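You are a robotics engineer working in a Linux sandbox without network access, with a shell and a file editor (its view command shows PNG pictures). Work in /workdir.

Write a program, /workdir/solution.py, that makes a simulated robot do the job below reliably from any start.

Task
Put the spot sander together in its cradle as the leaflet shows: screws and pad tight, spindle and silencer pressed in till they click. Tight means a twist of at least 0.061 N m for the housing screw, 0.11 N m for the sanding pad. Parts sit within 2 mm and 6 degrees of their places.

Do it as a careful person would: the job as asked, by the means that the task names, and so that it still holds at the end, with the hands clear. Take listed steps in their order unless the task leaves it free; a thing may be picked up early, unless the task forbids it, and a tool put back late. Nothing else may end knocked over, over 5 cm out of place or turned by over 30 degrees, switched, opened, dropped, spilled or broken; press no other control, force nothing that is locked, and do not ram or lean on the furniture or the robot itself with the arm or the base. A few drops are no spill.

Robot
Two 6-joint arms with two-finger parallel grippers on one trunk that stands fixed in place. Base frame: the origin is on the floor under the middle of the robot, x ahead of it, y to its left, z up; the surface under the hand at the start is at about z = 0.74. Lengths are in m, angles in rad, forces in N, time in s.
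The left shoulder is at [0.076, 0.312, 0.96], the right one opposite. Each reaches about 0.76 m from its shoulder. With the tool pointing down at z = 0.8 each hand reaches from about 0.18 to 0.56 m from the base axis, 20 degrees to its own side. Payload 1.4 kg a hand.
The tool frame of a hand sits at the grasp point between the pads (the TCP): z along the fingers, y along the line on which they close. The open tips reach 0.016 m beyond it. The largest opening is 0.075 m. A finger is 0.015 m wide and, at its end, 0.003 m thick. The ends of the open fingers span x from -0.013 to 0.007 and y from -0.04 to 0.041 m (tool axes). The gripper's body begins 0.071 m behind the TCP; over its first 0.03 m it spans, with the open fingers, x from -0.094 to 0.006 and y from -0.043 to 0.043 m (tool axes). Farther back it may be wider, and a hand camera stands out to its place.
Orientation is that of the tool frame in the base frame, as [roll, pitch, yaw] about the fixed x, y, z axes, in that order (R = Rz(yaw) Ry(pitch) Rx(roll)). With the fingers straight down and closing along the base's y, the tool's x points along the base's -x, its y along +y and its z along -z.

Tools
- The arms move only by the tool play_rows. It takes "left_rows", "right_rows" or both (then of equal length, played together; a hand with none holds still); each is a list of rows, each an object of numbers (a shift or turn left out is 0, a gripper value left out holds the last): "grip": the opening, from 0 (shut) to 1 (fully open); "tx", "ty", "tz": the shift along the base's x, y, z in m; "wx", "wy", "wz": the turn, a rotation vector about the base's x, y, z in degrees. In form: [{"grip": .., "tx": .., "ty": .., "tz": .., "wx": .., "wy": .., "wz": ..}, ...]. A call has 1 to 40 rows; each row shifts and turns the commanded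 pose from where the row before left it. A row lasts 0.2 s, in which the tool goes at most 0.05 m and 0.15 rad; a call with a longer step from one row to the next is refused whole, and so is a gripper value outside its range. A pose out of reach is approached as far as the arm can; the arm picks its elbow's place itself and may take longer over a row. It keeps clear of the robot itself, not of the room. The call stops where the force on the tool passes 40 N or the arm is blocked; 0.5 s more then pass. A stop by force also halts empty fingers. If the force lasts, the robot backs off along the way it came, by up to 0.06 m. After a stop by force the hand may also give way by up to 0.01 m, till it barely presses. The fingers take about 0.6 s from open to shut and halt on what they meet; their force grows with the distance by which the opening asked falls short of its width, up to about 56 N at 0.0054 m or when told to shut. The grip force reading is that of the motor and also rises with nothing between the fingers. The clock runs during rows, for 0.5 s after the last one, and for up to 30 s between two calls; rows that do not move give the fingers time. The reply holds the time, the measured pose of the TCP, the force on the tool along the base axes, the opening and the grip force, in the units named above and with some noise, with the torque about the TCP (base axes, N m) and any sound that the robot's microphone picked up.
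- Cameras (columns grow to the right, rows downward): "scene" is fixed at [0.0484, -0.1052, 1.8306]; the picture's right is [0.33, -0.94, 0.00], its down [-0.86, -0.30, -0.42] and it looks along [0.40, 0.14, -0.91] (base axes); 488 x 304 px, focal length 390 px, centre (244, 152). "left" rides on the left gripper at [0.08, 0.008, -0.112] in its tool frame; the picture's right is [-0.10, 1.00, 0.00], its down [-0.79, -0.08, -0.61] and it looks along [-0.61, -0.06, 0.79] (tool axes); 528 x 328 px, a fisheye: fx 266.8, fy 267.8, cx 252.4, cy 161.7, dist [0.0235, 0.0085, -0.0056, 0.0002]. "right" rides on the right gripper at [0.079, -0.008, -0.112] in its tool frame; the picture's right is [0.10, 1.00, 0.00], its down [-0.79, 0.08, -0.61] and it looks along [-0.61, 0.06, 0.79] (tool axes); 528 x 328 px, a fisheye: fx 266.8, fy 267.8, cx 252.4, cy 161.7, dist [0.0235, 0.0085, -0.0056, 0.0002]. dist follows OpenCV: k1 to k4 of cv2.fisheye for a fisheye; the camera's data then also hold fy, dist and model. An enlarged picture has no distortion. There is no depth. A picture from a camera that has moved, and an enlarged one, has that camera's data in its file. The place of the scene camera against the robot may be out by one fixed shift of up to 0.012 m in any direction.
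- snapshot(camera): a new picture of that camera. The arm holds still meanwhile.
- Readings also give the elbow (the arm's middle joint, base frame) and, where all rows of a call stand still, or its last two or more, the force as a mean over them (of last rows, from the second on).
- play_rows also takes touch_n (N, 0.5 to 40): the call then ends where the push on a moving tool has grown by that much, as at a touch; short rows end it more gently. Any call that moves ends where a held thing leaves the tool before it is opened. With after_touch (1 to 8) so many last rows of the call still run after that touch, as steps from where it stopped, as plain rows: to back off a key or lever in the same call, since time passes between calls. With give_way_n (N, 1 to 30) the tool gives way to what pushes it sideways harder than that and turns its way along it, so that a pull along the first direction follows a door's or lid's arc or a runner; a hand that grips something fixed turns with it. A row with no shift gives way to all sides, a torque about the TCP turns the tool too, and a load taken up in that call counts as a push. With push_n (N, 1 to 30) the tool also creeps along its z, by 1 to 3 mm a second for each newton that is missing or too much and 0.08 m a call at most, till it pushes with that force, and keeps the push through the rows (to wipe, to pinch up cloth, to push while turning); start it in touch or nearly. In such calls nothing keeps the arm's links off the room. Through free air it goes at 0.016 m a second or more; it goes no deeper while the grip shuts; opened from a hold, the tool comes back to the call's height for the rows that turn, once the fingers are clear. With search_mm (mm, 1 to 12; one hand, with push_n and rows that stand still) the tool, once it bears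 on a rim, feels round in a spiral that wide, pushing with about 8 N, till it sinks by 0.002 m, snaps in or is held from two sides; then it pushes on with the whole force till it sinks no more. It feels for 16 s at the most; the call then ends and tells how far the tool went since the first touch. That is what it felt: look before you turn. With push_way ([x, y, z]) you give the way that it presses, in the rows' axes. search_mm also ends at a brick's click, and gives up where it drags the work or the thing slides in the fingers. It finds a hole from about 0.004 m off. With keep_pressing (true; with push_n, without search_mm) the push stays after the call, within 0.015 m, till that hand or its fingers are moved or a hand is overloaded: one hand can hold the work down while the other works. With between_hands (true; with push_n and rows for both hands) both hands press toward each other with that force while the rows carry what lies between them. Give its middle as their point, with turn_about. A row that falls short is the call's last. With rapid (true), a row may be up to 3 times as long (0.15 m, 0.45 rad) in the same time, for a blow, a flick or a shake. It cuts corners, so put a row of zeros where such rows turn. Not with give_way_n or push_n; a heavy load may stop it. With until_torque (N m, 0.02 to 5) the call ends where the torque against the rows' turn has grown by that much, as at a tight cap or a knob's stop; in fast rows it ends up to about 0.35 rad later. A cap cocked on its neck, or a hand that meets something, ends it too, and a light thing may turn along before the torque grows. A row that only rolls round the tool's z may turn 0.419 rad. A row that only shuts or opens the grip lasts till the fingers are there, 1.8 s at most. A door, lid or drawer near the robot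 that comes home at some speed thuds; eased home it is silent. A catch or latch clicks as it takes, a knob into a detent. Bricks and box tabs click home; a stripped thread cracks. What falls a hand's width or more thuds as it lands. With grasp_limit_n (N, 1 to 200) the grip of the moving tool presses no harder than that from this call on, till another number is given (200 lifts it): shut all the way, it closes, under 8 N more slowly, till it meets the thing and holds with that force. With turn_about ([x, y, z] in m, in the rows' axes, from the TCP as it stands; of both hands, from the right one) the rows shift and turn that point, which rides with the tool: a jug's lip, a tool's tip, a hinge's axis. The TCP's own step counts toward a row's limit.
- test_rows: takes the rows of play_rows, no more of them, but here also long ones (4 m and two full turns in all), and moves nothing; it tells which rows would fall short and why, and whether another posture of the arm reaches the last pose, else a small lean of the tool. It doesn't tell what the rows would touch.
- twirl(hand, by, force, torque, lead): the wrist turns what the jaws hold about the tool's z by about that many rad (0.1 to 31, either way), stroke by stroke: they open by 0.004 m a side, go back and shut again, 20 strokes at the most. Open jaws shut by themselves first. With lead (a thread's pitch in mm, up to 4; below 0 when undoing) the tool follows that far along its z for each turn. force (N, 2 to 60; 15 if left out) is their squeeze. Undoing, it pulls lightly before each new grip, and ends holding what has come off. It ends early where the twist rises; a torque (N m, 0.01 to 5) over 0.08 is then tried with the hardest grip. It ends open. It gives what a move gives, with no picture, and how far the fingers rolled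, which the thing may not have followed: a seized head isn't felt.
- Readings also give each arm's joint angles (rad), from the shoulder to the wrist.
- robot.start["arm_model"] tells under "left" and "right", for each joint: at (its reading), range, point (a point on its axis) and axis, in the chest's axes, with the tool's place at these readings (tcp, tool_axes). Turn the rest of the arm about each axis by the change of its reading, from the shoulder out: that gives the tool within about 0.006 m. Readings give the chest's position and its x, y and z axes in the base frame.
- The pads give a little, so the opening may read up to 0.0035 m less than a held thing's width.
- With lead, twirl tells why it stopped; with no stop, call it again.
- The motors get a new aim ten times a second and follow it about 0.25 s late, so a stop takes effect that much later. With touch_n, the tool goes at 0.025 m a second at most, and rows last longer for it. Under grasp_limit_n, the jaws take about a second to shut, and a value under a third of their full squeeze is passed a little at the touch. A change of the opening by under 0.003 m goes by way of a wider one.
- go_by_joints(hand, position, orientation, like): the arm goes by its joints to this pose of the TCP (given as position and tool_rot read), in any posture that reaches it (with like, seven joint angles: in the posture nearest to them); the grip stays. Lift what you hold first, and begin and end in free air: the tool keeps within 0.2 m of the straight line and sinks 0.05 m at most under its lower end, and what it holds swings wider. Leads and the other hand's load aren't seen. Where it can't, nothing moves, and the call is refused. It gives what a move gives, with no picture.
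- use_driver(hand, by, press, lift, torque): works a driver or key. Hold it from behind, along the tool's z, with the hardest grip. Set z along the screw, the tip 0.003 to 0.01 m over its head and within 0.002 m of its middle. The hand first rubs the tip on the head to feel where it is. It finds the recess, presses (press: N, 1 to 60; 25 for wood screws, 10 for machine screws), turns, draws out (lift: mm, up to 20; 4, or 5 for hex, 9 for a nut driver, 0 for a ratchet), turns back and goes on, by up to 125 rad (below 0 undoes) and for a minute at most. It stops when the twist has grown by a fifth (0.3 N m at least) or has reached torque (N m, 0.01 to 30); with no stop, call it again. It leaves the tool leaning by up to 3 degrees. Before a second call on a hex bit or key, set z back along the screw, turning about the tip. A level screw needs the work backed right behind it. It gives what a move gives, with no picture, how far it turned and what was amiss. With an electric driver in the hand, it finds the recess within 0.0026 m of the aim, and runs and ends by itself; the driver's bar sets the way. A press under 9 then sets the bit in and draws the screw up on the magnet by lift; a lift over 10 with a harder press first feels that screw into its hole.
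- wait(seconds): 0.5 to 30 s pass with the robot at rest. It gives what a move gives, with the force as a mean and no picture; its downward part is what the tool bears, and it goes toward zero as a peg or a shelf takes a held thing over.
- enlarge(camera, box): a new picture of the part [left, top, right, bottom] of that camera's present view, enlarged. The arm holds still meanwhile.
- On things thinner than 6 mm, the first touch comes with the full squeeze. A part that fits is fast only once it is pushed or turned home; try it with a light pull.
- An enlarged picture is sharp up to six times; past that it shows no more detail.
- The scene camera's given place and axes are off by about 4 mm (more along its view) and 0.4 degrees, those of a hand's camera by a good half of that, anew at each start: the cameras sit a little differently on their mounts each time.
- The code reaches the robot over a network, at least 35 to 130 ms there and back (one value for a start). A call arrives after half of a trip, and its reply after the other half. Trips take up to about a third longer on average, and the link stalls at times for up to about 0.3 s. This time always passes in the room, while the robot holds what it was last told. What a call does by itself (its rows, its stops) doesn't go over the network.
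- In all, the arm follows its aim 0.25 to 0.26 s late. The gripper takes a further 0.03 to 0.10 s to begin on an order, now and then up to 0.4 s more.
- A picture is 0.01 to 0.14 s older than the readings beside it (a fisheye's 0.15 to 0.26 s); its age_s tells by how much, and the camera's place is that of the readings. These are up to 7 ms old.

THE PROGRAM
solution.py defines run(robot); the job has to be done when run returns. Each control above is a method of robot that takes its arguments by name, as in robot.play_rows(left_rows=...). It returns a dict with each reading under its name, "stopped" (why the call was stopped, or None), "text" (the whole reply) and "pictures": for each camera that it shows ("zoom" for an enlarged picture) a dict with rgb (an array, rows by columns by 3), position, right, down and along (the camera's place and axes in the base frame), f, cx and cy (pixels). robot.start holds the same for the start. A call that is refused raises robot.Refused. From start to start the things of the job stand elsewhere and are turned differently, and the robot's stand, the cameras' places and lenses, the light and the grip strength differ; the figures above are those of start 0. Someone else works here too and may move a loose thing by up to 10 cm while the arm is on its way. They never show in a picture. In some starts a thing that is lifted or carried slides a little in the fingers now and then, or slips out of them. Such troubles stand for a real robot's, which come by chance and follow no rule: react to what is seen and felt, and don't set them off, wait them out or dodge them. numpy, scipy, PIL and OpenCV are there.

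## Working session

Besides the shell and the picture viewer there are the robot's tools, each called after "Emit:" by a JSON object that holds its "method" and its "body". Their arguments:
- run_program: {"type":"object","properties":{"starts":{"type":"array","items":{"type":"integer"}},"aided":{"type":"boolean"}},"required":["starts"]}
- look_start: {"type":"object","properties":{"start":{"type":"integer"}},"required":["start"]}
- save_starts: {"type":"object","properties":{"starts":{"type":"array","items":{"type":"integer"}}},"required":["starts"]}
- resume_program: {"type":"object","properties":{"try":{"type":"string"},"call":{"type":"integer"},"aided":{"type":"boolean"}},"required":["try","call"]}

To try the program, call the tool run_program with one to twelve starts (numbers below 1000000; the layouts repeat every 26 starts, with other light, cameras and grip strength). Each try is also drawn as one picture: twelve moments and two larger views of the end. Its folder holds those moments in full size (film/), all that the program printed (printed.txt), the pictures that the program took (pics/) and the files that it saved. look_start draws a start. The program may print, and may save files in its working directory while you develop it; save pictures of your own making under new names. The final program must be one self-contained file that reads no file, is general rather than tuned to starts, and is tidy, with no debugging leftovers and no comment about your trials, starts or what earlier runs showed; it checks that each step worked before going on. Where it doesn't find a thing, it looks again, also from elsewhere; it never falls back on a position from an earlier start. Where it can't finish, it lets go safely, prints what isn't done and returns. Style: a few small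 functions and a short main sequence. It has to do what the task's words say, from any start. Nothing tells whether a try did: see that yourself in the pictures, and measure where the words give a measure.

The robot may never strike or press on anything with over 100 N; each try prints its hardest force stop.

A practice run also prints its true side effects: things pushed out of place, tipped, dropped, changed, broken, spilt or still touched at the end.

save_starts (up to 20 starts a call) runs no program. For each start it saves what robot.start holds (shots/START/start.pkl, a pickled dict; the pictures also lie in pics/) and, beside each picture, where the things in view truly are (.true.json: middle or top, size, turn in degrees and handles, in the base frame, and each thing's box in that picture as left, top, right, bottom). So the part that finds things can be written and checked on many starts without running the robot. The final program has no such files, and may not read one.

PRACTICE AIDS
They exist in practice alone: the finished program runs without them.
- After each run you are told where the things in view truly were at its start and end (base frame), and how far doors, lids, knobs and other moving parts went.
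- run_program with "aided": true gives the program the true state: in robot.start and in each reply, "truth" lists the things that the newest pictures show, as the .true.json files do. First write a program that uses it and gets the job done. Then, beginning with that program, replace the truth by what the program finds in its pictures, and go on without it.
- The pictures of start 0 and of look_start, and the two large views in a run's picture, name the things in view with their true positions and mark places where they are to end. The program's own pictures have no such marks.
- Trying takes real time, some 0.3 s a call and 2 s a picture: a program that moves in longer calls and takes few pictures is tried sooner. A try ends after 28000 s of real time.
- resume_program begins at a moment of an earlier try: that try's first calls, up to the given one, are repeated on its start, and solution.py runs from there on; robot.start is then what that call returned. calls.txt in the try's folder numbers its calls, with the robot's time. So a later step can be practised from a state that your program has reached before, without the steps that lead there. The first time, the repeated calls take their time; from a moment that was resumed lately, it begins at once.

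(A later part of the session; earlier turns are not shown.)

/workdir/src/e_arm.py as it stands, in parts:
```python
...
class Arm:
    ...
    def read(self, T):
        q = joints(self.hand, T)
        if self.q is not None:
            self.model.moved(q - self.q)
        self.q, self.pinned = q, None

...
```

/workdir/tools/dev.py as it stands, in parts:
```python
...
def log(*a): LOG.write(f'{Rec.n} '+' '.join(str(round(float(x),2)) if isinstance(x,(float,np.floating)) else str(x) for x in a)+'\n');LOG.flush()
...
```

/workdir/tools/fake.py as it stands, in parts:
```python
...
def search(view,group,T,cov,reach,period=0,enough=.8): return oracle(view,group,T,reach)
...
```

View /workdir/runs/024_start7/film.png

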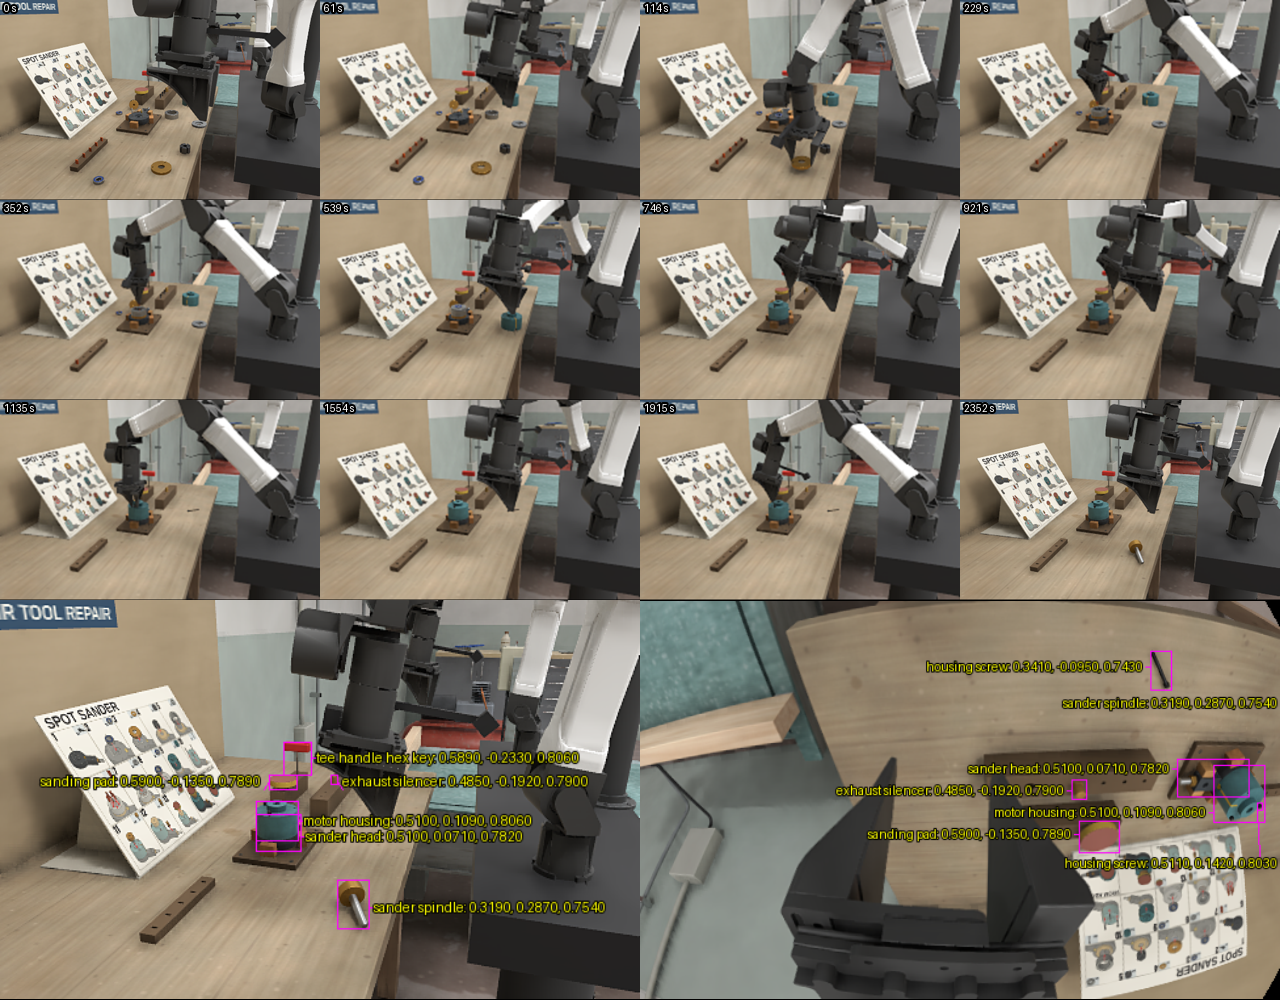

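```bash
cd /workdir && cat > tools/an18.py <<'E'
import re,glob,sys,numpy as np
np.set_printoptions(precision=1,suppress=True,linewidth=200)
for f in sorted(glob.glob(f'/workdir/runs/{sys.argv[1]}_*/log.txt')):
    t=open(f).read();out=[]
    for blk in re.split(r'===== ',t):
        if not re.match(r'\d+ tightening',blk): continue
        h=re.findall(r'screw down (\w+) (\w+) (\d+) lean (\S+)',blk)
        if not h: continue
        m=np.array([[float(x) for x in a.split()]+[float(z)] for a,z in re.findall(r'stroke \d+ miss \[(.*?)\] z (\S+)',blk)]).reshape(-1,4)
        hard=re.findall(r'hard (\S+) (\w+)',blk);n=blk.count(' onto ');sim=re.findall(r'sim (\S+)',blk)
        print(f.split('start')[1].split('/')[0],blk[:2],h[0][1][0],h[0][2],'L'+h[0][3][:-2],'n',len(m),'xy',m[:,:2].mean(0) if len(m) else '','max',np.abs(m[:,:2]).max(0) if len(m) else '','z %.1f'%m[:,3].mean() if len(m) else '','onto',n,'blk',blk.count('blocked (hand on something outside)'),'hard',' '.join(a[:-2]+('*' if b=='True' else '') for a,b in hard))
E
python3 tools/an18.py 024
```

```text
0 16 l 128 L30 n 19 xy [2.3 0.5] max [3.2 9.7] z 4.9 onto 4 blk 0 hard 32* 24* 24*
0 17 r 164 L30 n 16 xy [1.9 0.9] max [4.6 4.4] z 4.5 onto 4 blk 0 hard 16* 12*
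0 18 l 56 L30 n 46 xy [2.4 1.5] max [3. 2.] z 4.7 onto 5 blk 0 hard 40* 8* 4*
0 22 l 136 L36 n 9 xy [-1.5 -0.3] max [3.4 0.6] z -2.3 onto 3 blk 0 hard 0* 0*
1 16 l 120 L30 n 21 xy [2.5 1.3] max [3.7 9.4] z 5.3 onto 4 blk 0 hard 28* 28*
1 17 r 168 L30 n 15 xy [2.  1.2] max [3.4 1.5] z 4.1 onto 3 blk 0 hard 8* 8*
1 18 r 44 L24 n 58 xy [1.8 0.9] max [2.9 1.4] z 4.3 onto 4 blk 0 hard 40* 24* 4*
1 22 r 152 L36 n 8 xy [-1.2  0.7] max [2.3 0.8] z -1.3 onto 3 blk 0 hard 0* 4*
11 16 l 132 L30 n 19 xy [2.6 0.5] max [4.3 9.7] z 5.9 onto 5 blk 0 hard 28 16* 8*
11 17 r 168 L30 n 16 xy [ 1.4 -0.3] max [ 7.7 12.7] z 3.8 onto 7 blk 0 hard 20 8* 8*
11 18 l 64 L24 n 39 xy [2.1 0.5] max [3.1 1.2] z 4.9 onto 3 blk 0 hard 24* 20*
11 22 l 140 L36 n 9 xy [0.4 0. ] max [1.9 0.4] z 1.0 onto 3 blk 0 hard 0* 0*
13 16 l 120 L30 n 21 xy [2.1 1.5] max [3.1 6.5] z 4.3 onto 5 blk 0 hard 44* 0* 0*
13 17 r 168 L30 n 15 xy [1.3 1.6] max [2.  1.9] z 2.9 onto 3 blk 0 hard 28* 20*
13 18 l 56 L30 n 45 xy [1.9 1.3] max [2.8 2. ] z 3.7 onto 3 blk 0 hard 20* 20*
13 22 l 128 L36 n 9 xy [-0.9  0.6] max [11.1  1.2] z -1.1 onto 4 blk 0 hard 0* 4*
16 16 l 136 L30 n 18 xy [1.9 0.5] max [ 4.5 12.4] z 4.0 onto 3 blk 0 hard 28* 24*
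16 17 r 168 L30 n 15 xy [0.7 1.1] max [1.3 2. ] z 1.9 onto 3 blk 0 hard 16* 12*
16 18 l 68 L24 n 36 xy [1.2 1.5] max [2.4 2. ] z 3.1 onto 3 blk 0 hard 4* 4*
17 16 l 132 L30 n 19 xy [4.1 0.3] max [10.8 10.2] z 7.0 onto 17 blk 0 hard 28* 0*
17 17 r 168 L30 n 15 xy [0.6 0.7] max [7.6 6. ] z 3.5 onto 4 blk 0 hard 28* 24*
17 18 l 76 L24 n 32 xy [2.  0.4] max [5.6 2.4] z 5.0 onto 5 blk 0 hard 40* 0* 8*
17 22 l 140 L30 n 9 xy [ 1.  -1.8] max [2.  2.1] z 3.0 onto 10 blk 0 hard 
18 16 l 120 L30 n 21 xy [2.  0.5] max [ 4.9 11.3] z 4.5 onto 5 blk 0 hard 40* 24* 4*
18 17 r 160 L30 n 15 xy [1.2 0.4] max [2.2 1. ] z 3.0 onto 3 blk 0 hard 8* 4*
18 18 l 56 L30 n 85 xy [2.2 0.7] max [3.2 1.6] z 4.3 onto 4 blk 0 hard 28* 4*
18 22 l 132 L36 n 9 xy [-0.7  0.2] max [3.  0.7] z -0.6 onto 3 blk 0 hard 0* 0*
3 16 l 132 L30 n 19 xy [1.9 1.7] max [2.4 2. ] z 3.7 onto 3 blk 0 hard 28* 28*
3 17 r 168 L30 n 15 xy [1.4 1.4] max [2.1 2. ] z 3.2 onto 3 blk 0 hard 12* 8*
3 18 l 68 L24 n 36 xy [1.6 1.2] max [3.3 1.9] z 3.9 onto 3 blk 0 hard 4* 4*
3 22 l 144 L36 n 8 xy [ 1.3 -0.1] max [2.5 0.5] z 2.6 onto 3 blk 0 hard 0* 4*
5 16 l 132 L30 n 19 xy [2.3 1. ] max [3.2 1.5] z 4.3 onto 6 blk 0 hard 32* 0* 32* 0* 4*
5 17 l 136 L30 n 18 xy [2.1 0.2] max [3.1 0.8] z 4.6 onto 7 blk 0 hard 36* 0* 36* 36* 4* 4*
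5 18 l 80 L24 n 31 xy [1.6 0.8] max [2.4 1.2] z 3.7 onto 3 blk 0 hard 8* 0*
5 22 l 164 L30 n 7 xy [-0.2 -0.9] max [1.2 1.3] z 1.0 onto 4 blk 0 hard 0* 4*
6 16 l 96 L36 n 26 xy [ 0.6 -1.1] max [10.5  6.4] z 3.0 onto 10 blk 0 hard 52 0* 36* 8* 8*
6 17 r 168 L30 n 15 xy [1.3 0.4] max [2.1 1. ] z 3.2 onto 4 blk 0 hard 20 8* 4*
6 18 r 56 L18 n 45 xy [0.9 0.7] max [2.8 1.3] z 2.9 onto 4 blk 0 hard 52 0* 0*
6 22 r 156 L24 n 8 xy [-1.2  0.3] max [2.1 1.4] z -2.4 onto 3 blk 0 hard 0* 4*
7 16 l 112 L6 n 6 xy [-9.4 -7.1] max [13.3  7.8] z 5.1 onto 6 blk 10 hard 
7 18 l 80 L18 n 31 xy [ 2.2 -0. ] max [4.6 0.6] z 5.4 onto 4 blk 0 hard 44* 0* 0*
```

```bash
cd /workdir && ls runs | tr '\n' ' ' | cut -c1-900; echo; grep -h 'TRUE housing screw' runs/020*/log.txt | wc -l; f=$(grep -l 'TRUE housing screw' runs/020*/log.txt | head -1); echo $f; tail -45 $f | cut -c1-200; cat shots/0/pics/000_scene.true.json | head -c 900
```

```text
002_start0 003_start0 004_start0 004_start1 004_start10 004_start3 005_start0 005_start10 006_start0 006_start10 007_start0 008_start0 008_start1 009_start0 009_start3 009_start6 010_start0 010_start3 011_start0 011_start3 012_start0 013_start0 013_start3 014_start0 014_start3 015_start0 015_start3 016_start0 016_start3 017_start0 017_start1 017_start3 017_start6 017_start8 018_start0 018_start1 018_start10 018_start19 018_start3 018_start4 018_start6 018_start8 018_start9 019_start10 019_start12 019_start13 019_start14 019_start15 019_start19 019_start3 019_start4 019_start5 019_start6 019_start7 019_start9 020_start0 020_start10 020_start12 020_start13 020_start14 020_start15 020_start19 020_start3 020_start4 020_start5 020_start6 020_start9 021_start0 021_start11 021_start15 021_start16 021_start19 021_start2 021_start5 021_start7 022_start0 022_start1 022_start11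 022_start16 022_star

54
runs/020_start12/log.txt
275    miss out 0.60 across 1.01 z -0.3 [0.86 0.12 0.02] True [  3. -14.  24. -14. -15.   3.]
277    miss out -1.27 across 0.74 z -1.5 [0.64 0.47 0.19] True [  5. -12.  21. -13. -16.   5.]
279    miss out 1.66 across 0.82 z 1.5 [0.99 0.05 0.21] True [  5. -10.  20.  -9. -19.   4.]
281    miss out -1.10 across -0.23 z -4.1 [0.5  0.49 0.2 ] True [  6.  -7.  11.  -4. -19.   4.]
283    down 0 out 0.19 across -0.41 in by 0.3 [0.5  0.41 0.14]
285    down 1 out -4.04 across 1.15 in by 0.3 [ 0.14  1.35 -0.07]
287    miss out -0.68 across 0.19 z -1.2 [0.42 0.03 0.24] True [  3.  -6.  20. -11. -11.   2.]
289    down 0 out 1.28 across -0.03 in by 0.3 [0.33 0.49 0.18]
291    down 1 out -2.00 across -0.22 in by 0.3 [0.17 0.61 0.12]
293    miss out 0.68 across 0.04 z 4.7 [0.47 0.15 0.27] True [  3. -10.  29. -19. -12.   2.]
295    miss out 0.31 across 0.37 z 0.4 [ 0.61  0.31 -0.09] True [  3.  -9.  19.  -9. -12.   0.]
297    miss out 0.14 across -0.49 z -0.2 [ 0.32  0.35 -0.03] True [  4.  -8.  15.  -8. -13.   3.]
299    miss out -0.83 across 0.29 z -2.7 [0.48 0.33 0.29] True [  4.  -6.  12.  -5. -15.   4.]
301    miss out -0.15 across 0.51 z -1.2 [0.57 0.45 0.07] True [  3.  -8.  21. -13. -15.   2.]
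303    miss out 0.50 across 0.03 z 0.0 [ 0.48  0.22 -0.16] True [  4.  -6.  20. -12. -14.   4.]
305    down 0 out 0.41 across -0.37 in by 0.2 [0.36 0.38 0.02]
307    down 1 out -3.02 across -0.43 in by 0.2 [ 0.24  0.64 -0.02]
309    miss out -1.03 across -0.16 z 1.3 [0.24 0.44 0.29] True [  5.  -8.  24. -17. -13.   5.]
311    down 0 out 0.16 across -0.47 in by 0.2 [0.42 0.36 0.27]
313    down 1 out -4.96 across -0.10 in by 0.2 [ 0.09  1.52 -0.28]
315    miss out 0.06 across -0.44 z 0.0 [0.34 0.37 0.14] True [  4.  -7.  18.  -9. -14.   5.]
317    miss out 0.01 across -0.49 z -1.7 [0.44 0.23 0.12] True [  4.  -4.  11.  -5. -16.   3.]
319    miss out 0.49 across 0.17 z 1.0 [0.6  0.38 0.05] True [  5.  -4.  15.  -9. -17.   3.]
321    down 0 out 0.67 across -0.38 in by 0.1 [0.49 0.78 0.08]
323    down 1 out -1.63 across -0.47 in by 0.1 [0.44 0.84 0.04]
325    miss out -0.14 across -1.18 z 0.3 [ 0.41  0.39 -0.13] True [  5.  -2.   8.  -3. -18.   3.]
327    miss out -0.13 across -1.58 z -1.4 [ 0.18  0.27 -0.12] False [  2.  -1.   8.  -2. -10.   4.]
329    miss out -0.44 across 0.36 z -0.0 [ 0.55 -0.04  0.19] True [  4.   1.   7.  -2. -17.   5.]
331    miss out 1.32 across 0.99 z 5.2 [0.64 0.04 0.32] True [  3.  -6.  22. -14. -16.   4.]
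333    miss out -1.16 across 0.45 z -3.0 [0.29 0.35 0.32] True [  3.  -6.  10.  -3. -14.   3.]
335    miss out -0.76 across 0.34 z -0.6 [ 0.29  0.47 -0.02] True [  3.  -6.  15.  -6. -14.   1.]
337    down 0 out 2.03 across 0.70 in by 0.1 [ 0.3   0.36 -0.04]
339    down 1 out -2.72 across 0.65 in by 0.0 [ 0.32  0.36 -0.07]
341    miss out 1.28 across 1.79 z 3.5 [ 0.66 -0.08  0.25] True [  3.  -5.  15.  -5. -14.   1.]
343    miss out 0.82 across 0.13 z 1.5 [ 0.36 -0.08 -0.24] True [  4.  -5.  10.  -2. -10.   1.]
345    down 0 out -0.36 across -0.79 in by 0.0 [ 0.16  0.36 -0.24]
347    down 1 out -4.54 across -0.21 in by 0.0 [ 0.08  1.45 -0.35]
349    miss out -0.48 across -1.76 z -0.2 [ 0.24  0.45 -0.21] True [  4.  -8.  11.  -4. -11.   1.]
351    miss out -0.72 across -3.12 z -2.8 [-0.02  0.23 -0.22] False [ 1. -6.  9. -3. -5.  3.]
353    miss out 0.04 across -0.17 z -1.9 [ 0.17 -0.03 -0.16] False [-3. -5. 13. -6. -3.  2.]
355    down 0 out 0.82 across 0.35 in by 0.1 [ 0.16  0.29 -0.14]
357    down 1 out -1.97 across 0.12 in by -0.0 [-0.11  0.47 -0.22]
357 TROUBLE the screw does not go in
357 Traceback (most recent call last): | File "solution.py", line 1656, in run | File "solution.py", line 1717, in run | File "solution.py", line 1643, in do | File "solution.py", line 1471, in put_in
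357 END real 1356 cpu 17 sim 588.9
{"time_s": 0.0, "things": [{"name": "ball bearing", "centre": [0.324, 0.17, 0.744], "size": [0.028, 0.028, 0.008], "yaw": 142.0, "tilt": 0, "foot_top_z": [0.74, 0.748], "box": [181, 196, 191, 206]}, {"name": "ball bearing", "centre": [0.562, -0.151, 0.744], "size": [0.028, 0.028, 0.008], "yaw": -36.0, "tilt": 0, "foot_top_z": [0.74, 0.748], "box": [309, 158, 318, 167]}, {"name": "bronze end plate", "centre": [0.512, 0.108, 0.744], "size": [0.056, 0.056, 0.008], "yaw": -149.0, "tilt": 0, "foot_top_z": [0.74, 0.748], "box": [219, 143, 237, 160]}, {"name": "slotted rotor", "centre": [0.586, 0.084, 0.751], "size": [0.032, 0.032, 0.022], "yaw": -70.0, "tilt": 0, "foot_top_z": [0.74, 0.762], "box": [238, 126, 248, 138]}, {"name": "motor cylinder", "centre": [0.67, 0.258, 0.75], "size": [0.056, 0.056, 0.02], "yaw": -108.0, "tilt": 0, "foot_top_z": [0.74, 0.76], "box": [193, 88, 210, 105]}, {"na
```

```bash
cd /workdir && grep -c 'TRUE housing screw' runs/020*/log.txt | grep -v ':0'; f=$(grep -c 'TRUE housing screw' runs/020*/log.txt | sort -t: -k2 -n | tail -1 | cut -d: -f1); tail -42 $f | cut -c1-210; sed -n '/^def job\|^def tight_test\|^def exp/,$p' $(dirname $f)/solution.py | tail -42 | cut -c1-220
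```

```text
runs/020_start12/log.txt:18
runs/020_start14/log.txt:18
runs/020_start15/log.txt:18
255    miss out 0.56 across 0.44 z 2.3 [-0.05 -0.    0.04] True [ -1. -10.  16.  -7.  -1.   3.]
257    miss out -1.44 across -0.05 z -3.4 [-0.31  0.3   0.19] True [-2. -4.  1.  3.  1.  1.]
259    miss out 3.13 across -0.08 z 4.8 [-0.23 -0.58  0.03] True [-2. -4.  5. -2.  1. -2.]
261    miss out -0.22 across 0.33 z -3.4 [-0.4   0.05 -0.44] True [ -2.   2. -14.  11.   4.  -4.]
263    miss out -1.06 across 0.47 z -0.4 [-0.51  0.15  0.04] True [ -2.   5. -12.  10.   5.   1.]
265    down 0 out -0.07 across 1.09 in by -0.1 [-0.31  0.27  0.09]
267    down 1 out 0.58 across 5.72 in by 4.9 [ 0.38 -0.06  0.11]
269    miss out 0.95 across 1.53 z 4.3 [-0.24 -0.5  -0.07] True [ -3.   8. -16.  14.   6.  -0.]
271    miss out -0.77 across -5.03 z -2.1 [-0.37 -0.05 -0.5 ] False [  2.   4. -18.  15.   1.   3.]
273    miss out 0.08 across 0.79 z 1.9 [0.15 0.16 0.24] False [ -2.   6. -14.  12.  -0.   3.]
275    miss out -1.69 across 0.30 z -5.3 [-0.15  0.39  0.1 ] True [ -0.   4. -16.  15.   1.  -0.]
277    miss out 0.30 across -0.60 z 2.0 [-0.17 -0.39 -0.01] True [-1.  5. -5.  7.  1. -1.]
279    miss out -0.11 across -0.02 z -2.7 [-0.22 -0.31 -0.32] True [-1.  1. -3.  4.  1. -2.]
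281    miss out 1.90 across 0.68 z 3.6 [-0.02 -0.57 -0.09] True [-2.  1.  3.  1.  3.  1.]
283    down 0 out 2.30 across 0.27 in by -0.1 [-0.31  0.08 -0.08]
285    down 1 out -2.03 across 0.22 in by -0.2 [-0.42  0.22 -0.12]
287    miss out -1.75 across -0.24 z -2.8 [-0.53  0.12  0.13] True [-2. -1. -1.  3.  4.  2.]
289    miss out 1.86 across -0.74 z 3.3 [-0.35 -0.55 -0.08] True [-2. -3.  8. -3.  4.  1.]
291    miss out -0.19 across 0.70 z -1.0 [-0.24  0.02 -0.04] True [-2. -3.  2. -0.  2.  2.]
293    miss out 0.29 across -0.13 z 1.3 [-0.38 -0.1   0.28] True [-2. -1.  0.  2.  4.  2.]
295    down 0 out -0.18 across -0.03 in by -0.2 [-0.41  0.35  0.26]
297    down 1 out 0.35 across 5.71 in by 4.9 [0.53 0.39 0.1 ]
299    miss out -1.25 across 0.32 z -0.8 [-0.67 -0.04  0.38] True [-1. -2.  0.  1.  3.  3.]
301    miss out 0.42 across -0.11 z 1.1 [-0.55 -0.32 -0.17] True [-1. -2.  2. -2.  5. -1.]
303    down 0 out -1.07 across -0.11 in by -0.3 [-0.54  0.14 -0.14]
305    down 1 out -1.53 across -0.16 in by -0.3 [-0.67  0.43 -0.18]
307    down 2 out -1.51 across 5.13 in by 6.1 [0.35 0.65 0.01]
309    miss out -0.09 across 0.60 z 2.9 [-0.46 -0.16 -0.16] True [-1. -2. -1. -0.  5. -1.]
311    miss out -1.73 across -0.55 z -4.1 [-0.7   0.02 -0.06] True [-1. -1. -8.  7.  6.  1.]
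313    miss out 0.17 across -0.80 z -1.8 [-0.34 -0.1   0.05] True [-1. -1.  1.  3.  6.  0.]
315    miss out -0.15 across -0.71 z 0.1 [-0.23 -0.14 -0.21] True [ 0. -1.  6. -3.  4. -0.]
317    miss out -2.01 across -1.42 z -3.7 [-0.6   0.31 -0.17] True [ 1. -2.  8. -5.  1.  2.]
319    miss out 0.29 across 0.48 z 2.6 [0.1  0.03 0.2 ] True [ 1. -0. 12. -6. -2.  2.]
321    miss out 1.86 across -0.28 z 0.8 [ 0.1  -0.34 -0.07] True [ 2.  1.  5.  0. -1.  0.]
323    down 0 out 2.09 across -0.79 in by 6.5 [-0.01 -0.03 -0.07]
325    down 1 out 1.05 across -0.93 in by 7.9 [ 0.21 -0.54 -0.09]
327    home 3.0 out 0.78 across -1.37 height 5.2 [-0.03 -0.22  0.49]
331    result 0.9 65 [0.0 0.1 4.8 -0.7 0.0 -0.0]
331    TRUE housing screw [-28. -16.  59.] -144.0 0
331    TRUE housing screw [ 29. -17.  64.] -100.0 0
331 == saved screw real 1170 sim 523.3
331 END real 1170 cpu 17 sim 523.3
```

```bash
cd /workdir && grep -v ' miss out\| down [0-9]' runs/020_start14/log.txt | grep -n -A44 -m1 '#### *\(tight\|screw down\|turn\)\|turn ' | cut -c1-230 | head -64; grep -n 'def ' runs/020_start14/solution.py | tail -12
```

```text
1636:def lean_of(T): return np.arcsin(-T[2,0])/DEG
1637:def head_of(T): return np.arctan2(-T[0,1],T[1,1])/DEG
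1638:def start_no(robot): return int(os.getcwd().split('start')[-1].split('_')[0])
1639:def do(b,part):
1653:def guarded(f):
1654:    def run(robot):
1661:def correct(s,q,camera,seen,known,cov):
1665:def tiles(robot):
1668:def screw_x(bench,part,force,plan,every=2,slow=1,first={},limit=700):
1674:    def measure():
1678:    def one(force,every,**opt):
1708:def run(robot):
```

```bash
cd /workdir && sed -n '1668,1730p' runs/020_start14/solution.py | cut -c1-250; grep -v ' miss out\| down [0-9]' runs/020_start14/log.txt | grep -B1 -A60 -m1 'plan\|SCREWX\|screw_x\|####.* x ' | cut -c1-200 | head -10;  awk '/== saved screw/{n++} n==1' runs/020_start14/log.txt | grep -v ' miss out\| down [0-9]' | cut -c1-210 | head -70 | tail -42
```

```text
def screw_x(bench,part,force,plan,every=2,slow=1,first={},limit=700):
    arm,stroke=longest_stroke(bench,part);h=arm.hand
    log('   stroke',h,len(stroke)*4,'lean',lean_of(stroke[0]),'from',head_of(part.goal@stroke[0]))
    bench.park(bench.other(arm))
    width=min(part.hold.width+0.008,WIDEST)
    bench.travel(arm,shifted(part.T@stroke[0],0.015*UP),width)
    def measure():
        match,off,T=check_seat(bench,arm,part);truths(bench,part.name,'spindle')
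        if match>.45: part.sits=level(inv(part.seat.mate.T)@T,part.seat.pose[2,3]+off[2])
        return part.T[2,3]-part.goal[2,3]
    def one(force,every,**opt):
        height=part.T[2,3]-part.goal[2,3]
        poses=shifted(level(part.T,part.T[2,3]),max(2.5*MM-height,0)*(part.shape is SCREW)*UP)@stroke
        arm.settle(poses[0],0.012,2*MM,2);miss=gap(poses[0],arm.T)
        if part.shape is SCREW and height<2.5*MM: arm.go(shifted(poses[0],-.0025*UP))
        arm.grip(0,grasp_limit_n=force);held=arm.width;t0=np.array(Rec.last[h+'_ft_torque']);T0_=arm.T
        way=shifted(poses[[*range(0,len(poses)-1,every),-1]],-0.002*UP)
        if every==1 and slow>1:
            q=[arm.aim_for(T) for T in way];aims=[forward(h,a+(b-a)*k/slow) for a,b in zip(q,q[1:]) for k in range(slow)]
        else: aims=[forward(h,arm.aim_for(T)) for T in way]
        r=arm.play(aims+aims[-1:],**opt)
        log('   stroke',force,opt,fmt(miss),'w %.1f %.1f'%(held*1e3,arm.width*1e3),'F',r[h+'_grip_force'],'turned %.0f'%(gap(T0_,arm.T)[5]/DEG),'off',(carry(arm.T@inv(stroke[0]),[0,0,part.hold.low])-carry(part.T,[0,0,part.hold.low]))*1e3,t0,np.array(
        arm.grip(width)
        done=np.argmin([np.linalg.norm(gap(T,arm.T)[3:]) for T in poses])
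        arm.go(shifted(poses[done],.013*UP))
        arm.play([forward(h,arm.aim_for(T)) for T in shifted(poses[[*range(done,0,-4),0]],0.013*UP)],rapid=True)
        return r['stopped']
    last=1
    for k in range(40):
        if k%2==0 or last<1.8*MM:
            height=measure()
            if height<.75*MM or (k>5 and last-height<.03*MM) or Rec.t>limit: break
            last=height
        one(force,every,**first)
    for force,torque in plan:
        for k in range(3 if torque<.15 else 1):
            if Rec.t>limit: return
            stopped=one(force,1,until_torque=torque);measure()
            if stopped: break
@guarded
def run(robot):
    st=start_no(robot)
    if st==0: tiles(robot)
    b=setup(robot);save(b,'setup')
    if st in(4,12,14,15):
        do(b,b.bronze);do(b,b.housing);s=b.screws[1];do(b,s)
        screw_x(b,s,20,[(45,.08),(45,.08),(56,.12),(56,.2),(56,.3),(56,1),(56,1)] if st!=14 else [(15,.08),(25,.08),(35,.1),(56,.15),(56,.3),(56,1)],
            every=4 if st in(12,15) else 2,first=dict(rapid=True) if st in(12,15) else dict(until_torque=.08),limit=560)
        for s in b.screws[2],b.screws[0]:
            if Rec.t<520: do(b,s)
    if st in(5,10):
        for p in(b.bearings[0],b.bronze,b.rotor,b.cylinder,*b.vanes,b.grey,b.bearings[1],b.housing):
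            if Rec.t<560: do(b,p)
    if st in(0,3,6,19,9,13):
        for p in(b.bearings[0],b.bronze,b.rotor,b.cylinder,b.grey,b.bearings[1],b.housing,b.spindle): do(b,p)
        shots(b,b.arms[1],(0,0,.11),.03,.15,'top')
        do(b,b.pad)
        screw_x(b,b.pad,8,[(8,.13),(8,.2),(15,.4),(30,.8),(56,2)],slow=2 if st in(3,9,0) else 1,first=dict(until_torque=.13),limit=660)
179    stroke 20 {'until_torque': 0.08} [0.2 0.4 1.0 -0.2 0.1 0.0] w 6.6 6.5 F 25.0 turned -179 off [ 0.31 -1.01  2.11] [-0.07  0.05  0.03] [-0.02  0.05 -0.01] [-2. 21. -3. -4. -8.  7.]
183    result 0.92 58 [-0.0 0.1 0.5 -0.6 -0.5 -0.0]
183    TRUE housing screw [-28. -16.  60.] 91.0 0
188    stroke 15 {'until_torque': 0.08} [0.1 0.4 1.0 0.1 -0.2 0.2] w 6.5 6.5 F 27.5 turned -179 off [ 0.75 -1.14  3.09] [-0.08  0.04  0.01] [0.02 0.05 0.06] [ -3.  16.  11. -14.  -3.  17.]
192    result 0.87 41 [-0.0 0.1 0.1 -0.6 -0.4 -0.0]
192    TRUE housing screw [-28. -15.  59.] -84.0 0
197    stroke 15 {'until_torque': 0.08} [0.8 0.3 0.9 0.2 -0.2 0.3] w 6.8 7.0 F 14.8 turned -179 off [ 2.66 -4.27  3.49] [-0.02 -0.02  0.04] [-0.02 -0.02  0.04] [ 1. 22.  0. -6.  5. 12.]
201    result 0.9 41 [-0.0 0.1 -0.0 -0.7 -0.5 -0.0]
201    TRUE housing screw [-28. -15.  59.] -92.0 0
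205   ! stopped in row 7 (right hand): the torque grew by the amount asked; the commanded pose is now the measured one
205    stroke 15 {'until_torque': 0.08} [0.1 -0.0 0.6 0.2 0.0 -0.2] w 6.1 6.1 F 45.1 turned -17 off [ 0.58 -1.61  2.89] [-0.06  0.07  0.02] [ 0.04  0.04 -0.06] [ 0. -0.  0. -0. -0.  0.]
209    result 0.9 41 [-0.0 0.1 -0.2 -0.5 -0.4 -0.0]
209    TRUE housing screw [-28. -16.  59.] -106.0 0
213   ! stopped in row 7 (right hand): the torque grew by the amount asked; the commanded pose is now the measured one
213    stroke 25 {'until_torque': 0.08} [0.5 0.8 0.8 -0.0 -0.1 0.0] w 7.0 6.5 F 31.9 turned -20 off [ 0.81 -0.13  3.24] [-0.07 -0.01  0.01] [ 0.01  0.02 -0.01] [0. 0. 0. 0. 0. 0.]
217    result 0.9 41 [-0.0 0.2 -0.2 -0.7 -0.5 -0.0]
217    TRUE housing screw [-28. -16.  59.] -105.0 0
221   ! stopped in row 8 (right hand): the torque grew by the amount asked; the commanded pose is now the measured one
221    stroke 35 {'until_torque': 0.1} [-1.2 -1.3 0.5 -0.4 0.1 0.3] w 6.6 6.1 F 45.0 turned -24 off [ 0.36 -0.72  3.35] [-0.02  0.02  0.  ] [ 0.    0.02 -0.01] [0. 0. 0. 0. 0. 0.]
225    result 0.9 41 [-0.0 0.2 -0.2 -0.8 -0.6 -0.0]
225    TRUE housing screw [-28. -15.  59.] -112.0 0
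229   ! stopped in row 27 (right hand): the held thing left the tool; the commanded pose is now the measured one
229    stroke 56 {'until_torque': 0.15} [1.7 0.1 0.8 0.0 -0.2 0.1] w 6.8 0.0 F 43.3 turned -96 off [ 0.56 -1.72  7.66] [-0.08  0.07 -0.01] [-0.02  0.03 -0.05] [ 0.  0.  0.  0. -0.  0.]
233    result 0.88 41 [-0.0 0.2 -0.3 -0.7 -0.5 -0.0]
233    TRUE housing screw [-28. -16.  59.] -151.0 0
238   ! stopped in row 4 (right hand): the held thing left the tool; the commanded pose is now the measured one
238    stroke 56 {'until_torque': 0.3} [-1.1 1.6 0.8 0.3 0.1 0.1] w 6.6 0.0 F 44.4 turned -165 off [ 9.2  -7.53  4.06] [-0.05  0.06  0.02] [-0.05  0.06 -0.04] [ 0.  0.  0. -0.  0.  0.]
242    result 0.9 41 [-0.0 0.2 -0.2 -0.8 -0.5 -0.0]
242    TRUE housing screw [-29. -16.  59.] 141.0 0
247    stroke 56 {'until_torque': 1} [-1.1 0.0 0.6 -0.1 -0.4 -0.2] w 6.5 6.6 F 57.8 turned -179 off [ 2.75 -4.17  3.41] [ 0.03 -0.02 -0.01] [-0.03  0.05  0.02] [ -1.  36. -11.   4.   5.  17.]
251    result 0.89 41 [-0.0 0.2 -0.2 -0.7 -0.6 -0.0]
251    TRUE housing screw [-28. -15.  59.] 141.0 0
251 ##### screw right ease 0.8 lean 24.0
253    in rack 0.89 [-0.0 0.0 -0.0 0.0 -0.0 0.0] [-26.3 -298.1 -0.0 -0.1 -0.0 0.5]
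253    located [-0.7 1.6 -0.0 -0.0 -0.1 0.4]
257    width 7.0 in hand err [-2.4 0.0 -1.3 -0.1 -0.2 -0.1]
259    held 0.86 [1.2 -0.2 -0.1 0.2 0.7 -0.1]
259    seat ease 0.43 heading -20.05 lean 24.5
351    home 3.0 out 0.15 across -1.42 height 6.8 [-0.1   0.24 -0.26]
355    result 0.91 64 [0.1 0.1 4.7 -0.7 0.1 -0.0]
355    TRUE housing screw [-28. -15.  59.] 142.0 0
355    TRUE housing screw [ 29. -17.  64.] -110.0 0
```

```bash
cd /workdir && cat > tools/an19.py <<'E'
import re,glob,sys,numpy as np
for f in sorted(glob.glob(f'/workdir/runs/{sys.argv[1]}_*/log.txt')):
    t=open(f).read();Y={}
    for blk in re.split(r'===== ',t)[1:]:
        k=int(blk.split()[0])
        for n,p,y in re.findall(r'TRUE (housing screw|sanding pad|sander spindle) \[(.*?)\] (\S+)',blk):
            p=[float(x) for x in p.split()];i='pad' if 'pad' in n else 'spi' if 'spin' in n else 's1' if p[1]>0 else 's2' if p[0]<0 else 's3'
            Y.setdefault(i,[]).append((k,int(p[2]),int(float(y))))
    o=[]
    for i in('s1','s2','s3','pad'):
        if i in Y: a,b=Y[i][0],Y[i][-1];o.append(f'{i} {a[2]}->{b[2]} d={(a[2]-b[2]+180)%360-180}')
    print(f.split('start')[1].split('/')[0],' | '.join(o),Y.get('spi'))
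E
python3 tools/an19.py 024
```

```text
0 s1 -71->-100 d=29 | s2 -66->-106 d=40 | s3 -63->-136 d=73 | pad -66->-66 d=0 [(19, 72, 17)]
1 s1 -65->-104 d=39 | s2 -62->-103 d=41 | s3 -63->-123 d=60 | pad -63->-61 d=-2 [(19, 72, 40)]
11 s1 -66->-142 d=76 | s2 -56->-96 d=40 | s3 -98->-171 d=73 | pad -59->-58 d=-1 [(19, 72, 176)]
13 s1 -68->-116 d=48 | s2 -64->-114 d=50 | s3 -64->-111 d=47 | pad -63->-62 d=-1 [(19, 72, 42)]
16 s1 -59->-96 d=37 | s2 -63->-104 d=41 | s3 -114->-150 d=36 None
17 s1 -66->-100 d=34 | s2 -65->-112 d=47 | s3 -66->-127 d=61 | pad -62->-62 d=0 [(19, 72, 171)]
18 s1 -67->-133 d=66 | s2 -62->-98 d=36 | s3 -62->-119 d=57 [(19, 72, 109)]
2  None
3 s1 -62->-101 d=39 | s2 -64->-100 d=36 | s3 -64->-94 d=30 | pad -63->-62 d=-1 [(19, 72, 112)]
5 s1 -72->-101 d=29 | s2 -114->178 d=68 | s3 -70->-129 d=59 | pad -66->-65 d=-1 [(19, 72, 116)]
6 s1 -61->-143 d=82 | s2 -63->-104 d=41 | s3 -63->-113 d=50 | pad -61->-61 d=0 [(19, 72, 33)]
7 s1 -40->-8 d=-32 | s3 -68->-120 d=52 None
```

```bash
cd /workdir
grep -B7 -A3 -m2 'does not stand' runs/024_start5/log.txt | grep -v 'TRUE\| stroke ' | cut -c1-150; echo; grep -B4 -A6 -m1 'does not stand' runs/024_start18/log.txt | grep -v 'TRUE' | cut -c1-150;  echo; awk '/===== 22/{p=1} p' runs/024_start17/log.txt | grep -v 'TRUE\|see \| stroke ' | cut -c1-150 | head -24
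```

```text
480    see SCREW 0.44 103 [-0.0 0.8 0.4 -1.4 0.9 -0.1]
480    see SCREW 0.43 130 [-4.0 3.1 -3.0 4.7 -7.9 -0.2]
480    see SCREW 0.35 117 [-0.1 3.5 1.2 -0.2 0.7 -0.0]
480    see SCREW 0.32 125 [-1.3 1.4 -3.0 0.6 -3.0 0.0]
480    see SCREW 0.32 105 [-0.4 3.5 0.9 -1.4 2.0 0.0]
480    see SCREW 0.31 54 [0.9 6.4 2.9 -2.4 -0.3 0.1]
480    result 0.87 59 [2.3 0.7 2.5 -0.1 1.4 0.0]
480 TROUBLE the screw does not stand in its thread
484    result 0.78 65 [0.0 0.0 5.2 -0.3 0.2 0.0]
484 ##### screw down screw left 132 lean 30.0
486    see SCREW 0.57 68 [0.0 0.0 0.3 -0.2 0.0 0.0]
--
486    see SCREW 0.4 105 [-2.6 3.1 -1.2 3.5 -3.5 -0.0]
486    see SCREW 0.33 111 [-1.2 1.2 -1.5 0.0 -1.5 -0.0]
486    see SCREW 0.37 81 [1.9 -4.8 3.3 2.3 3.5 0.0]
486    see SCREW 0.35 87 [0.4 -5.0 -0.2 2.8 -0.2 0.0]
486    see SCREW 0.34 94 [-0.9 -5.2 -3.3 3.3 -4.6 -0.0]
486    see SCREW 0.29 144 [-3.8 6.2 -3.1 1.4 1.4 0.1]
486    result 0.82 59 [2.3 0.6 2.5 -0.2 1.4 0.0]
486 TROUBLE the screw does not stand in its thread
490    result 0.75 67 [0.0 0.0 5.1 -0.3 0.2 0.0]
490 ##### screw down screw left 132 lean 30.0
492    see SCREW 0.57 68 [0.0 0.0 0.2 -0.2 0.0 0.0]

759    see SCREW 0.28 87 [-0.8 -4.4 -0.2 3.7 -0.9 -0.0]
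759    see SCREW 0.26 95 [-1.9 -4.5 -3.4 2.6 -4.5 -0.1]
759    see SCREW 0.28 126 [0.8 -5.8 4.6 0.9 2.5 0.0]
759    result 0.38 64 [0.0 0.0 4.6 -0.3 0.0 0.0]
759 TROUBLE the screw does not stand in its thread
764    result 0.75 58 [-0.0 0.0 0.8 -0.5 -0.5 0.0]
764 ##### screw down screw left 56 lean 30.0
767    result 0.88 38 [0.0 0.0 -0.2 -0.5 0.1 0.0]
770    onto 28 [0.2 -0.4 4.3 -0.0 -0.3 0.1] w 7.0 height -0.2
772   ! stopped in row 8 (left hand): the torque grew by the amount asked; the commanded pose is now the measured one
772    hard 28.0 True w 6.4 [-0.38 -0.34  4.49]

1028 ===== 22 tightening the pad
1028 ##### screw down pad left 140 lean 30.0
1033    result 0.97 153 [0.2 0.2 2.9 0.6 -0.2 -0.1]
1038    onto 8 [-1.9 1.5 -1.6 0.2 0.2 -0.1] w 60.6 height 2.9
1050    result 0.97 147 [0.3 0.0 -0.4 1.0 -0.1 -0.1]
1055    onto 8 [-3.1 3.9 -0.6 0.6 0.8 -0.1] w 60.1 height -0.4
1058    result 0.96 152 [0.3 0.2 -0.7 0.9 -0.2 -0.2]
1063    onto 8 [-4.2 2.6 0.2 0.8 0.7 -0.0] w 60.1 height -0.7
1066    result 0.96 145 [0.3 0.2 -0.8 0.8 -0.2 -0.1]
1071    onto 8 [-3.6 3.0 -0.6 0.7 0.9 0.0] w 60.1 height -0.8
1071 TROUBLE the fingers miss the pad
1075    result 0.98 153 [-0.2 -0.2 0.2 -0.0 -0.0 -0.0]
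1075 ##### screw down pad left 148 lean 36.0
1077    result 0.95 153 [0.0 0.2 -0.3 0.8 -0.4 -0.0]
1082    onto 8 [-1.6 4.4 9.2 1.0 -0.1 -0.2] w 0.8 height -0.3
1085    result 0.94 153 [0.2 0.6 -0.7 1.1 -0.3 -0.2]
1089    onto 8 [-1.4 4.1 8.0 0.9 -0.2 -0.2] w 0.0 height -0.7
1092    result 0.95 153 [0.2 0.4 -0.3 1.4 -0.3 -0.2]
1096    onto 8 [-2.6 4.5 7.9 1.3 0.2 -0.1] w 0.0 height -0.3
1096 TROUBLE the fingers miss the pad
1100    result 0.97 153 [-0.4 0.1 0.8 0.7 0.1 -0.0]
1100 ##### screw down pad left 148 lean 36.0
1102    result 0.94 153 [0.1 0.4 -0.3 1.4 -0.4 -0.2]
1106    onto 8 [-3.8 3.8 -0.9 1.2 0.9 -0.1] w 60.1 height -0.3
```

```bash
cd /workdir && awk '/===== 11/{p=1} /===== 12/{p=0} p' runs/024_start6/log.txt | grep -v 'TRUE\| miss out' | cut -c1-110 | head -30; for s in 0 1 3 5 6 7 11 13 16 17 18; do echo -n "$s: "; awk '/=====/{k=$3} / down 0/{c[k]++} END{for(i=1;i<=21;i++) printf "%s ", (c[i]?c[i]:"-"); print ""}' runs/024_start$s/log.txt; done
```

```text
297 ===== 11 fitting the second bearing
297 ##### second bearing right ease 1.11 direct True lean 18.0
299    located [-0.2 2.0 0.0 0.1 0.0 1.6]
302    width 26.9 in hand err [-1.2 -0.0 -2.1]
304    held [0.71] [-0.8 -0.2 -1.3 -0.2 0.4 0.0]
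304    seat ease 0.92 heading 23.67 lean 17.97
314    down 0 out 0.39 across -0.10 in by 0.2 [-0.14  0.2  -0.19]
316    down 1 out -0.95 across -0.12 in by 0.2 [-0.23  0.42 -0.2 ]
318    down 2 out -6.48 across 0.33 in by 0.3 [-0.52  1.36 -0.27]
324    down 0 out 1.11 across 0.13 in by 0.1 [-0.05  0.27 -0.32]
326    down 1 out -0.36 across 0.15 in by 0.2 [-0.1   0.43 -0.4 ]
328    down 2 out -6.47 across -0.24 in by 0.3 [-0.45  1.2  -0.47]
332    down 0 out 0.22 across -0.13 in by 0.3 [-0.13  0.51 -0.15]
334    down 1 out -3.84 across 0.53 in by 0.3 [-0.4   1.24 -0.65]
342    down 0 out -1.36 across -0.36 in by 0.4 [-0.38  0.18 -0.05]
344    down 1 out -5.30 across -0.16 in by 0.3 [-0.78  1.37 -0.21]
352    down 0 out 2.22 across -0.87 in by 0.3 [-0.27 -0.15 -0.18]
354    down 1 out -1.78 across -0.86 in by 0.4 [-0.4   0.16 -0.13]
360    down 0 out 1.14 across 0.16 in by 0.2 [-0.15 -0.13 -0.18]
362    down 1 out -1.73 across 0.13 in by 0.3 [-0.31  0.2  -0.17]
368    down 0 out 0.15 across -0.95 in by 0.4 [-0.48 -0.08 -0.19]
370    down 1 out -4.44 across -0.37 in by 0.3 [-0.68  1.28 -0.36]
380    down 0 out 1.92 across 0.98 in by 0.3 [-0.03 -0.14  0.06]
382    down 1 out -1.60 across 0.95 in by 0.3 [-0.18  0.22  0.09]
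382 TROUBLE the second bearing does not go in
383    better place [(np.float64(1.1590530724838173), np.int64(247))] [-110.0 -200.0 0.0 0.0 0.0 0.0]
388 ##### second bearing right ease 1.2 direct True lean 12.0
390    located [-2.5 -1.6 -0.0 0.0 -0.1 0.9]
392    width 26.5 in hand err [-2.3 0.0 -1.5]
394    held [0.67] [-0.8 -0.3 0.8 0.2 0.5 -0.1]
0: 1 1 1 1 1 1 1 1 1 1 1 1 1 1 1 - - - 1 1 1 
1: 1 1 1 1 1 1 1 1 1 1 1 1 1 1 1 - - - 1 1 1 
3: 1 1 1 1 1 3 1 1 2 1 1 1 1 1 1 - - - 1 1 1 
5: 1 1 1 1 1 1 1 1 1 1 1 1 1 1 1 - - - 1 1 1 
6: 1 1 1 1 1 1 1 1 1 1 9 1 1 1 1 - - - 1 1 1 
7: 1 1 1 1 1 1 1 1 1 1 1 1 1 16 1 - - - 8 - - 
11: 1 1 1 1 1 1 3 1 1 1 11 1 1 1 1 - - - 1 1 1 
13: 1 1 1 1 1 1 1 1 1 1 1 1 1 1 2 - - - 1 1 1 
16: 1 1 1 1 1 1 1 1 1 1 1 1 1 1 4 - - - - - - 
17: 1 1 1 1 1 1 1 1 1 1 17 1 1 1 1 - - - 1 1 1 
18: 9 1 1 1 1 1 1 1 1 1 1 1 1 1 1 - - - 1 1 1 
```

```bash
cd /workdir && cat > tools/an20.py <<'E'
import re,glob,sys,numpy as np
R={}
for f in sorted(glob.glob(f'/workdir/runs/02[3-9]_*/log.txt')):
    t=open(f).read()
    for blk in re.split(r'##### ',t)[1:]:
        name=' '.join(blk.split(' ease')[0].split()[:-1]);m=re.search(r'width (\S+) in hand err \[(.*?)\]\n(?:.*\n){0,3}?\d+ +held \[.*?\] \[(.*?)\]',blk)
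        if m and 'down 0' in blk: R.setdefault(name,[]).append((float(m[2].split()[2]),float(m[3].split()[2]),blk.count(' down 0')))
for k,v in R.items():
    v=np.array(v);s=v[:,0]+v[:,1];print(k,len(v),'settle %.1f+-%.1f model %.1f+-%.1f'%(v[:,0].mean(),v[:,0].std(),v[:,1].mean(),v[:,1].std()),'sum range %.1f %.1f'%(s.min(),s.max()))
    if 'bearing' in k: print('   ',' '.join(f'{a:.1f}'+(f'({int(n)})' if n>1 else '') for a,n in sorted(zip(s,v[:,2]))))
E
python3 tools/an20.py; grep -B5 -A8 'missed the second' runs/024_start3/log.txt | cut -c1-120 | grep -v TRUE;  grep -B9 -A22 'vane slipped' runs/024_start3/log.txt | cut -c1-140 | grep -v 'TRUE\| see '
```

```text
first bearing 24 settle -0.8+-0.6 model -0.5+-0.7 sum range -2.5 0.6
    -2.5(8) -2.4 -2.4(7) -2.1 -2.1 -2.1 -2.0 -1.9 -1.6 -1.5 -1.3 -1.3 -1.1 -1.1 -1.0 -0.9 -0.9 -0.8 -0.8 -0.3 -0.1 0.0 0.0 0.6
bronze plate 22 settle -0.8+-1.0 model 0.3+-0.8 sum range -2.1 1.2
rotor 22 settle -1.1+-0.8 model 0.4+-0.4 sum range -2.8 1.1
cylinder 22 settle -0.7+-0.5 model 0.2+-0.5 sum range -1.7 0.6
grey plate 21 settle -0.8+-0.6 model 0.4+-0.6 sum range -1.8 1.3
second bearing 27 settle -0.6+-0.9 model -0.1+-1.1 sum range -3.4 0.9
    -3.4(8) -3.1(8) -2.3(8) -2.2 -2.0(4) -1.9(8) -1.9(8) -1.8(8) -1.8(8) -1.3 -1.1(3) -0.8 -0.7 -0.5 -0.3 -0.1 0.0 0.0(6) 0.1 0.3 0.3 0.7 0.8 0.8 0.8 0.8 0.9
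housing 20 settle -0.0+-0.7 model -0.5+-0.5 sum range -2.0 0.8
spindle 12 settle -0.6+-0.3 model -0.5+-1.0 sum range -2.8 0.5
silencer 8 settle -0.2+-1.2 model -0.3+-0.6 sum range -2.2 1.7
pad 11 settle -0.1+-1.4 model -0.1+-0.1 sum range -2.7 1.6
screw 1 settle -1.8+-0.0 model 0.2+-0.0 sum range -1.6 -1.6
380 == saved 10 plate real 1103 sim 533.9
380 ===== 11 fitting the second bearing
380 ##### second bearing left ease 1.11 direct True lean 18.0
382    located [4.3 -0.9 -0.0 0.0 -0.0 0.6]
384 TROUBLE the fingers missed the second bearing
391    found 0 second bearing 0.87 [-121.6 198.7 0.0 0.0 0.0 -0.1]
391 ##### second bearing left ease 1.11 direct True lean 18.0
393    located [3.8 -2.1 -0.0 0.0 -0.0 -1.2]
397    width 26.0 in hand err [0.4 0.0 0.0]
399    held [0.7] [-0.4 -0.6 0.9 -0.2 0.3 0.1]
399    seat ease 0.92 heading -30.43 lean 18.47
403    miss out -0.64 across -1.35 z -1.7 [-0.09  0.08  0.01] False [-4.  7.  4. -4. -3. -2.]
405    miss out 0.31 across -0.26 z 1.1 [ 0.08 -0.28 -0.12] True [  2.   5.  13. -12.  -6.  -5.]
288 == saved 8 vane real 835 sim 400.8
288 ===== 9 fitting the vane
288 ##### vane left ease 0.81 direct True lean 18.0
290    in rack 0.81 [0.0 0.3 0.0 1.3 -1.1 -1.9] [59.4 239.4 -0.0 0.1 -0.1 -0.8]
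290    located [-1.6 -0.6 -0.0 1.4 -1.1 -2.0]
293    in rack 0.73 [-0.1 -0.4 0.0 1.2 -0.1 -2.7] [59.8 240.2 -0.0 0.2 -0.1 -0.8]
293    width 2.0 in hand err [0.2 0.0 1.3]
294   ! stopped in row 6 (left hand): the held thing left the tool; the commanded pose is now the measured one
294 TROUBLE the vane slipped out of the fingers
297    resync [0.2 4.8 1.6 0.1 0.1 0.6]
300    in rack 0.7 [-0.0 -0.3 0.0 -1.3 -1.0 1.4] [59.4 241.5 -0.0 0.1 -0.1 -0.7]
300 ##### vane left ease 0.76 direct True lean 18.0
302    in rack 0.82 [0.0 0.4 -0.0 1.8 -0.4 -2.9] [59.9 241.2 -0.0 0.1 -0.1 -0.7]
302    located [0.2 -0.7 -0.0 1.8 -0.4 -2.9]
306    in rack 0.44 [0.0 0.3 0.0 1.2 -0.3 2.0] [59.6 240.8 -0.0 0.1 -0.1 -0.8]
306    width 2.0 in hand err [0.5 0.0 1.3]
308    seat ease 0.69 heading -92.71 lean 15.8
312    miss out 0.76 across -0.49 z 5.2 [-0.31 -0.61  0.25] False [-4.  7.  4. -4. -3. -2.]
314    miss out -2.49 across 0.69 z -4.1 [ 0.77  0.28 -0.02] True [  1.  -8.  16. -12.  -5.   0.]
316    miss out 2.39 across -0.03 z 4.1 [ 0.  -0.5 -0.2] True [  1.  -9.  25. -18.  -6.  -1.]
318    miss out -0.81 across 0.40 z -2.0 [0.28 0.34 0.1 ] True [  1.  -6.  14. -11.  -6.  -0.]
320    miss out -0.50 across -0.41 z -0.6 [-0.6  -0.03  0.22] True [-3.  3.  1. -1.  1. -7.]
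322    miss out -0.22 across -0.35 z 1.3 [-0.92 -0.07  0.62] True [-6.  4. -0.  1.  9. -2.]
324    down 0 out 1.17 across -0.37 in by 0.7 [-0.64  0.39  0.27]
326    down 1 out -4.89 across -0.38 in by 0.7 [-0.28  0.96 -0.22]
328    miss out -0.49 across -0.43 z -2.7 [-1.04  0.67  0.42] True [-8. -3.  8. -6. 14.  3.]
330    miss out 0.07 across -3.97 z 0.6 [-0.    0.12  0.68] False [-7.  2.  7. -7.  9. -4.]
332    miss out 0.05 across 0.07 z 2.5 [ 0.1  -0.12 -0.27] False [ -7.  -0.  11. -12.  -0.  -4.]
334    down 0 out 1.07 across -0.10 in by 0.5 [ 0.27  0.16 -0.05]
```

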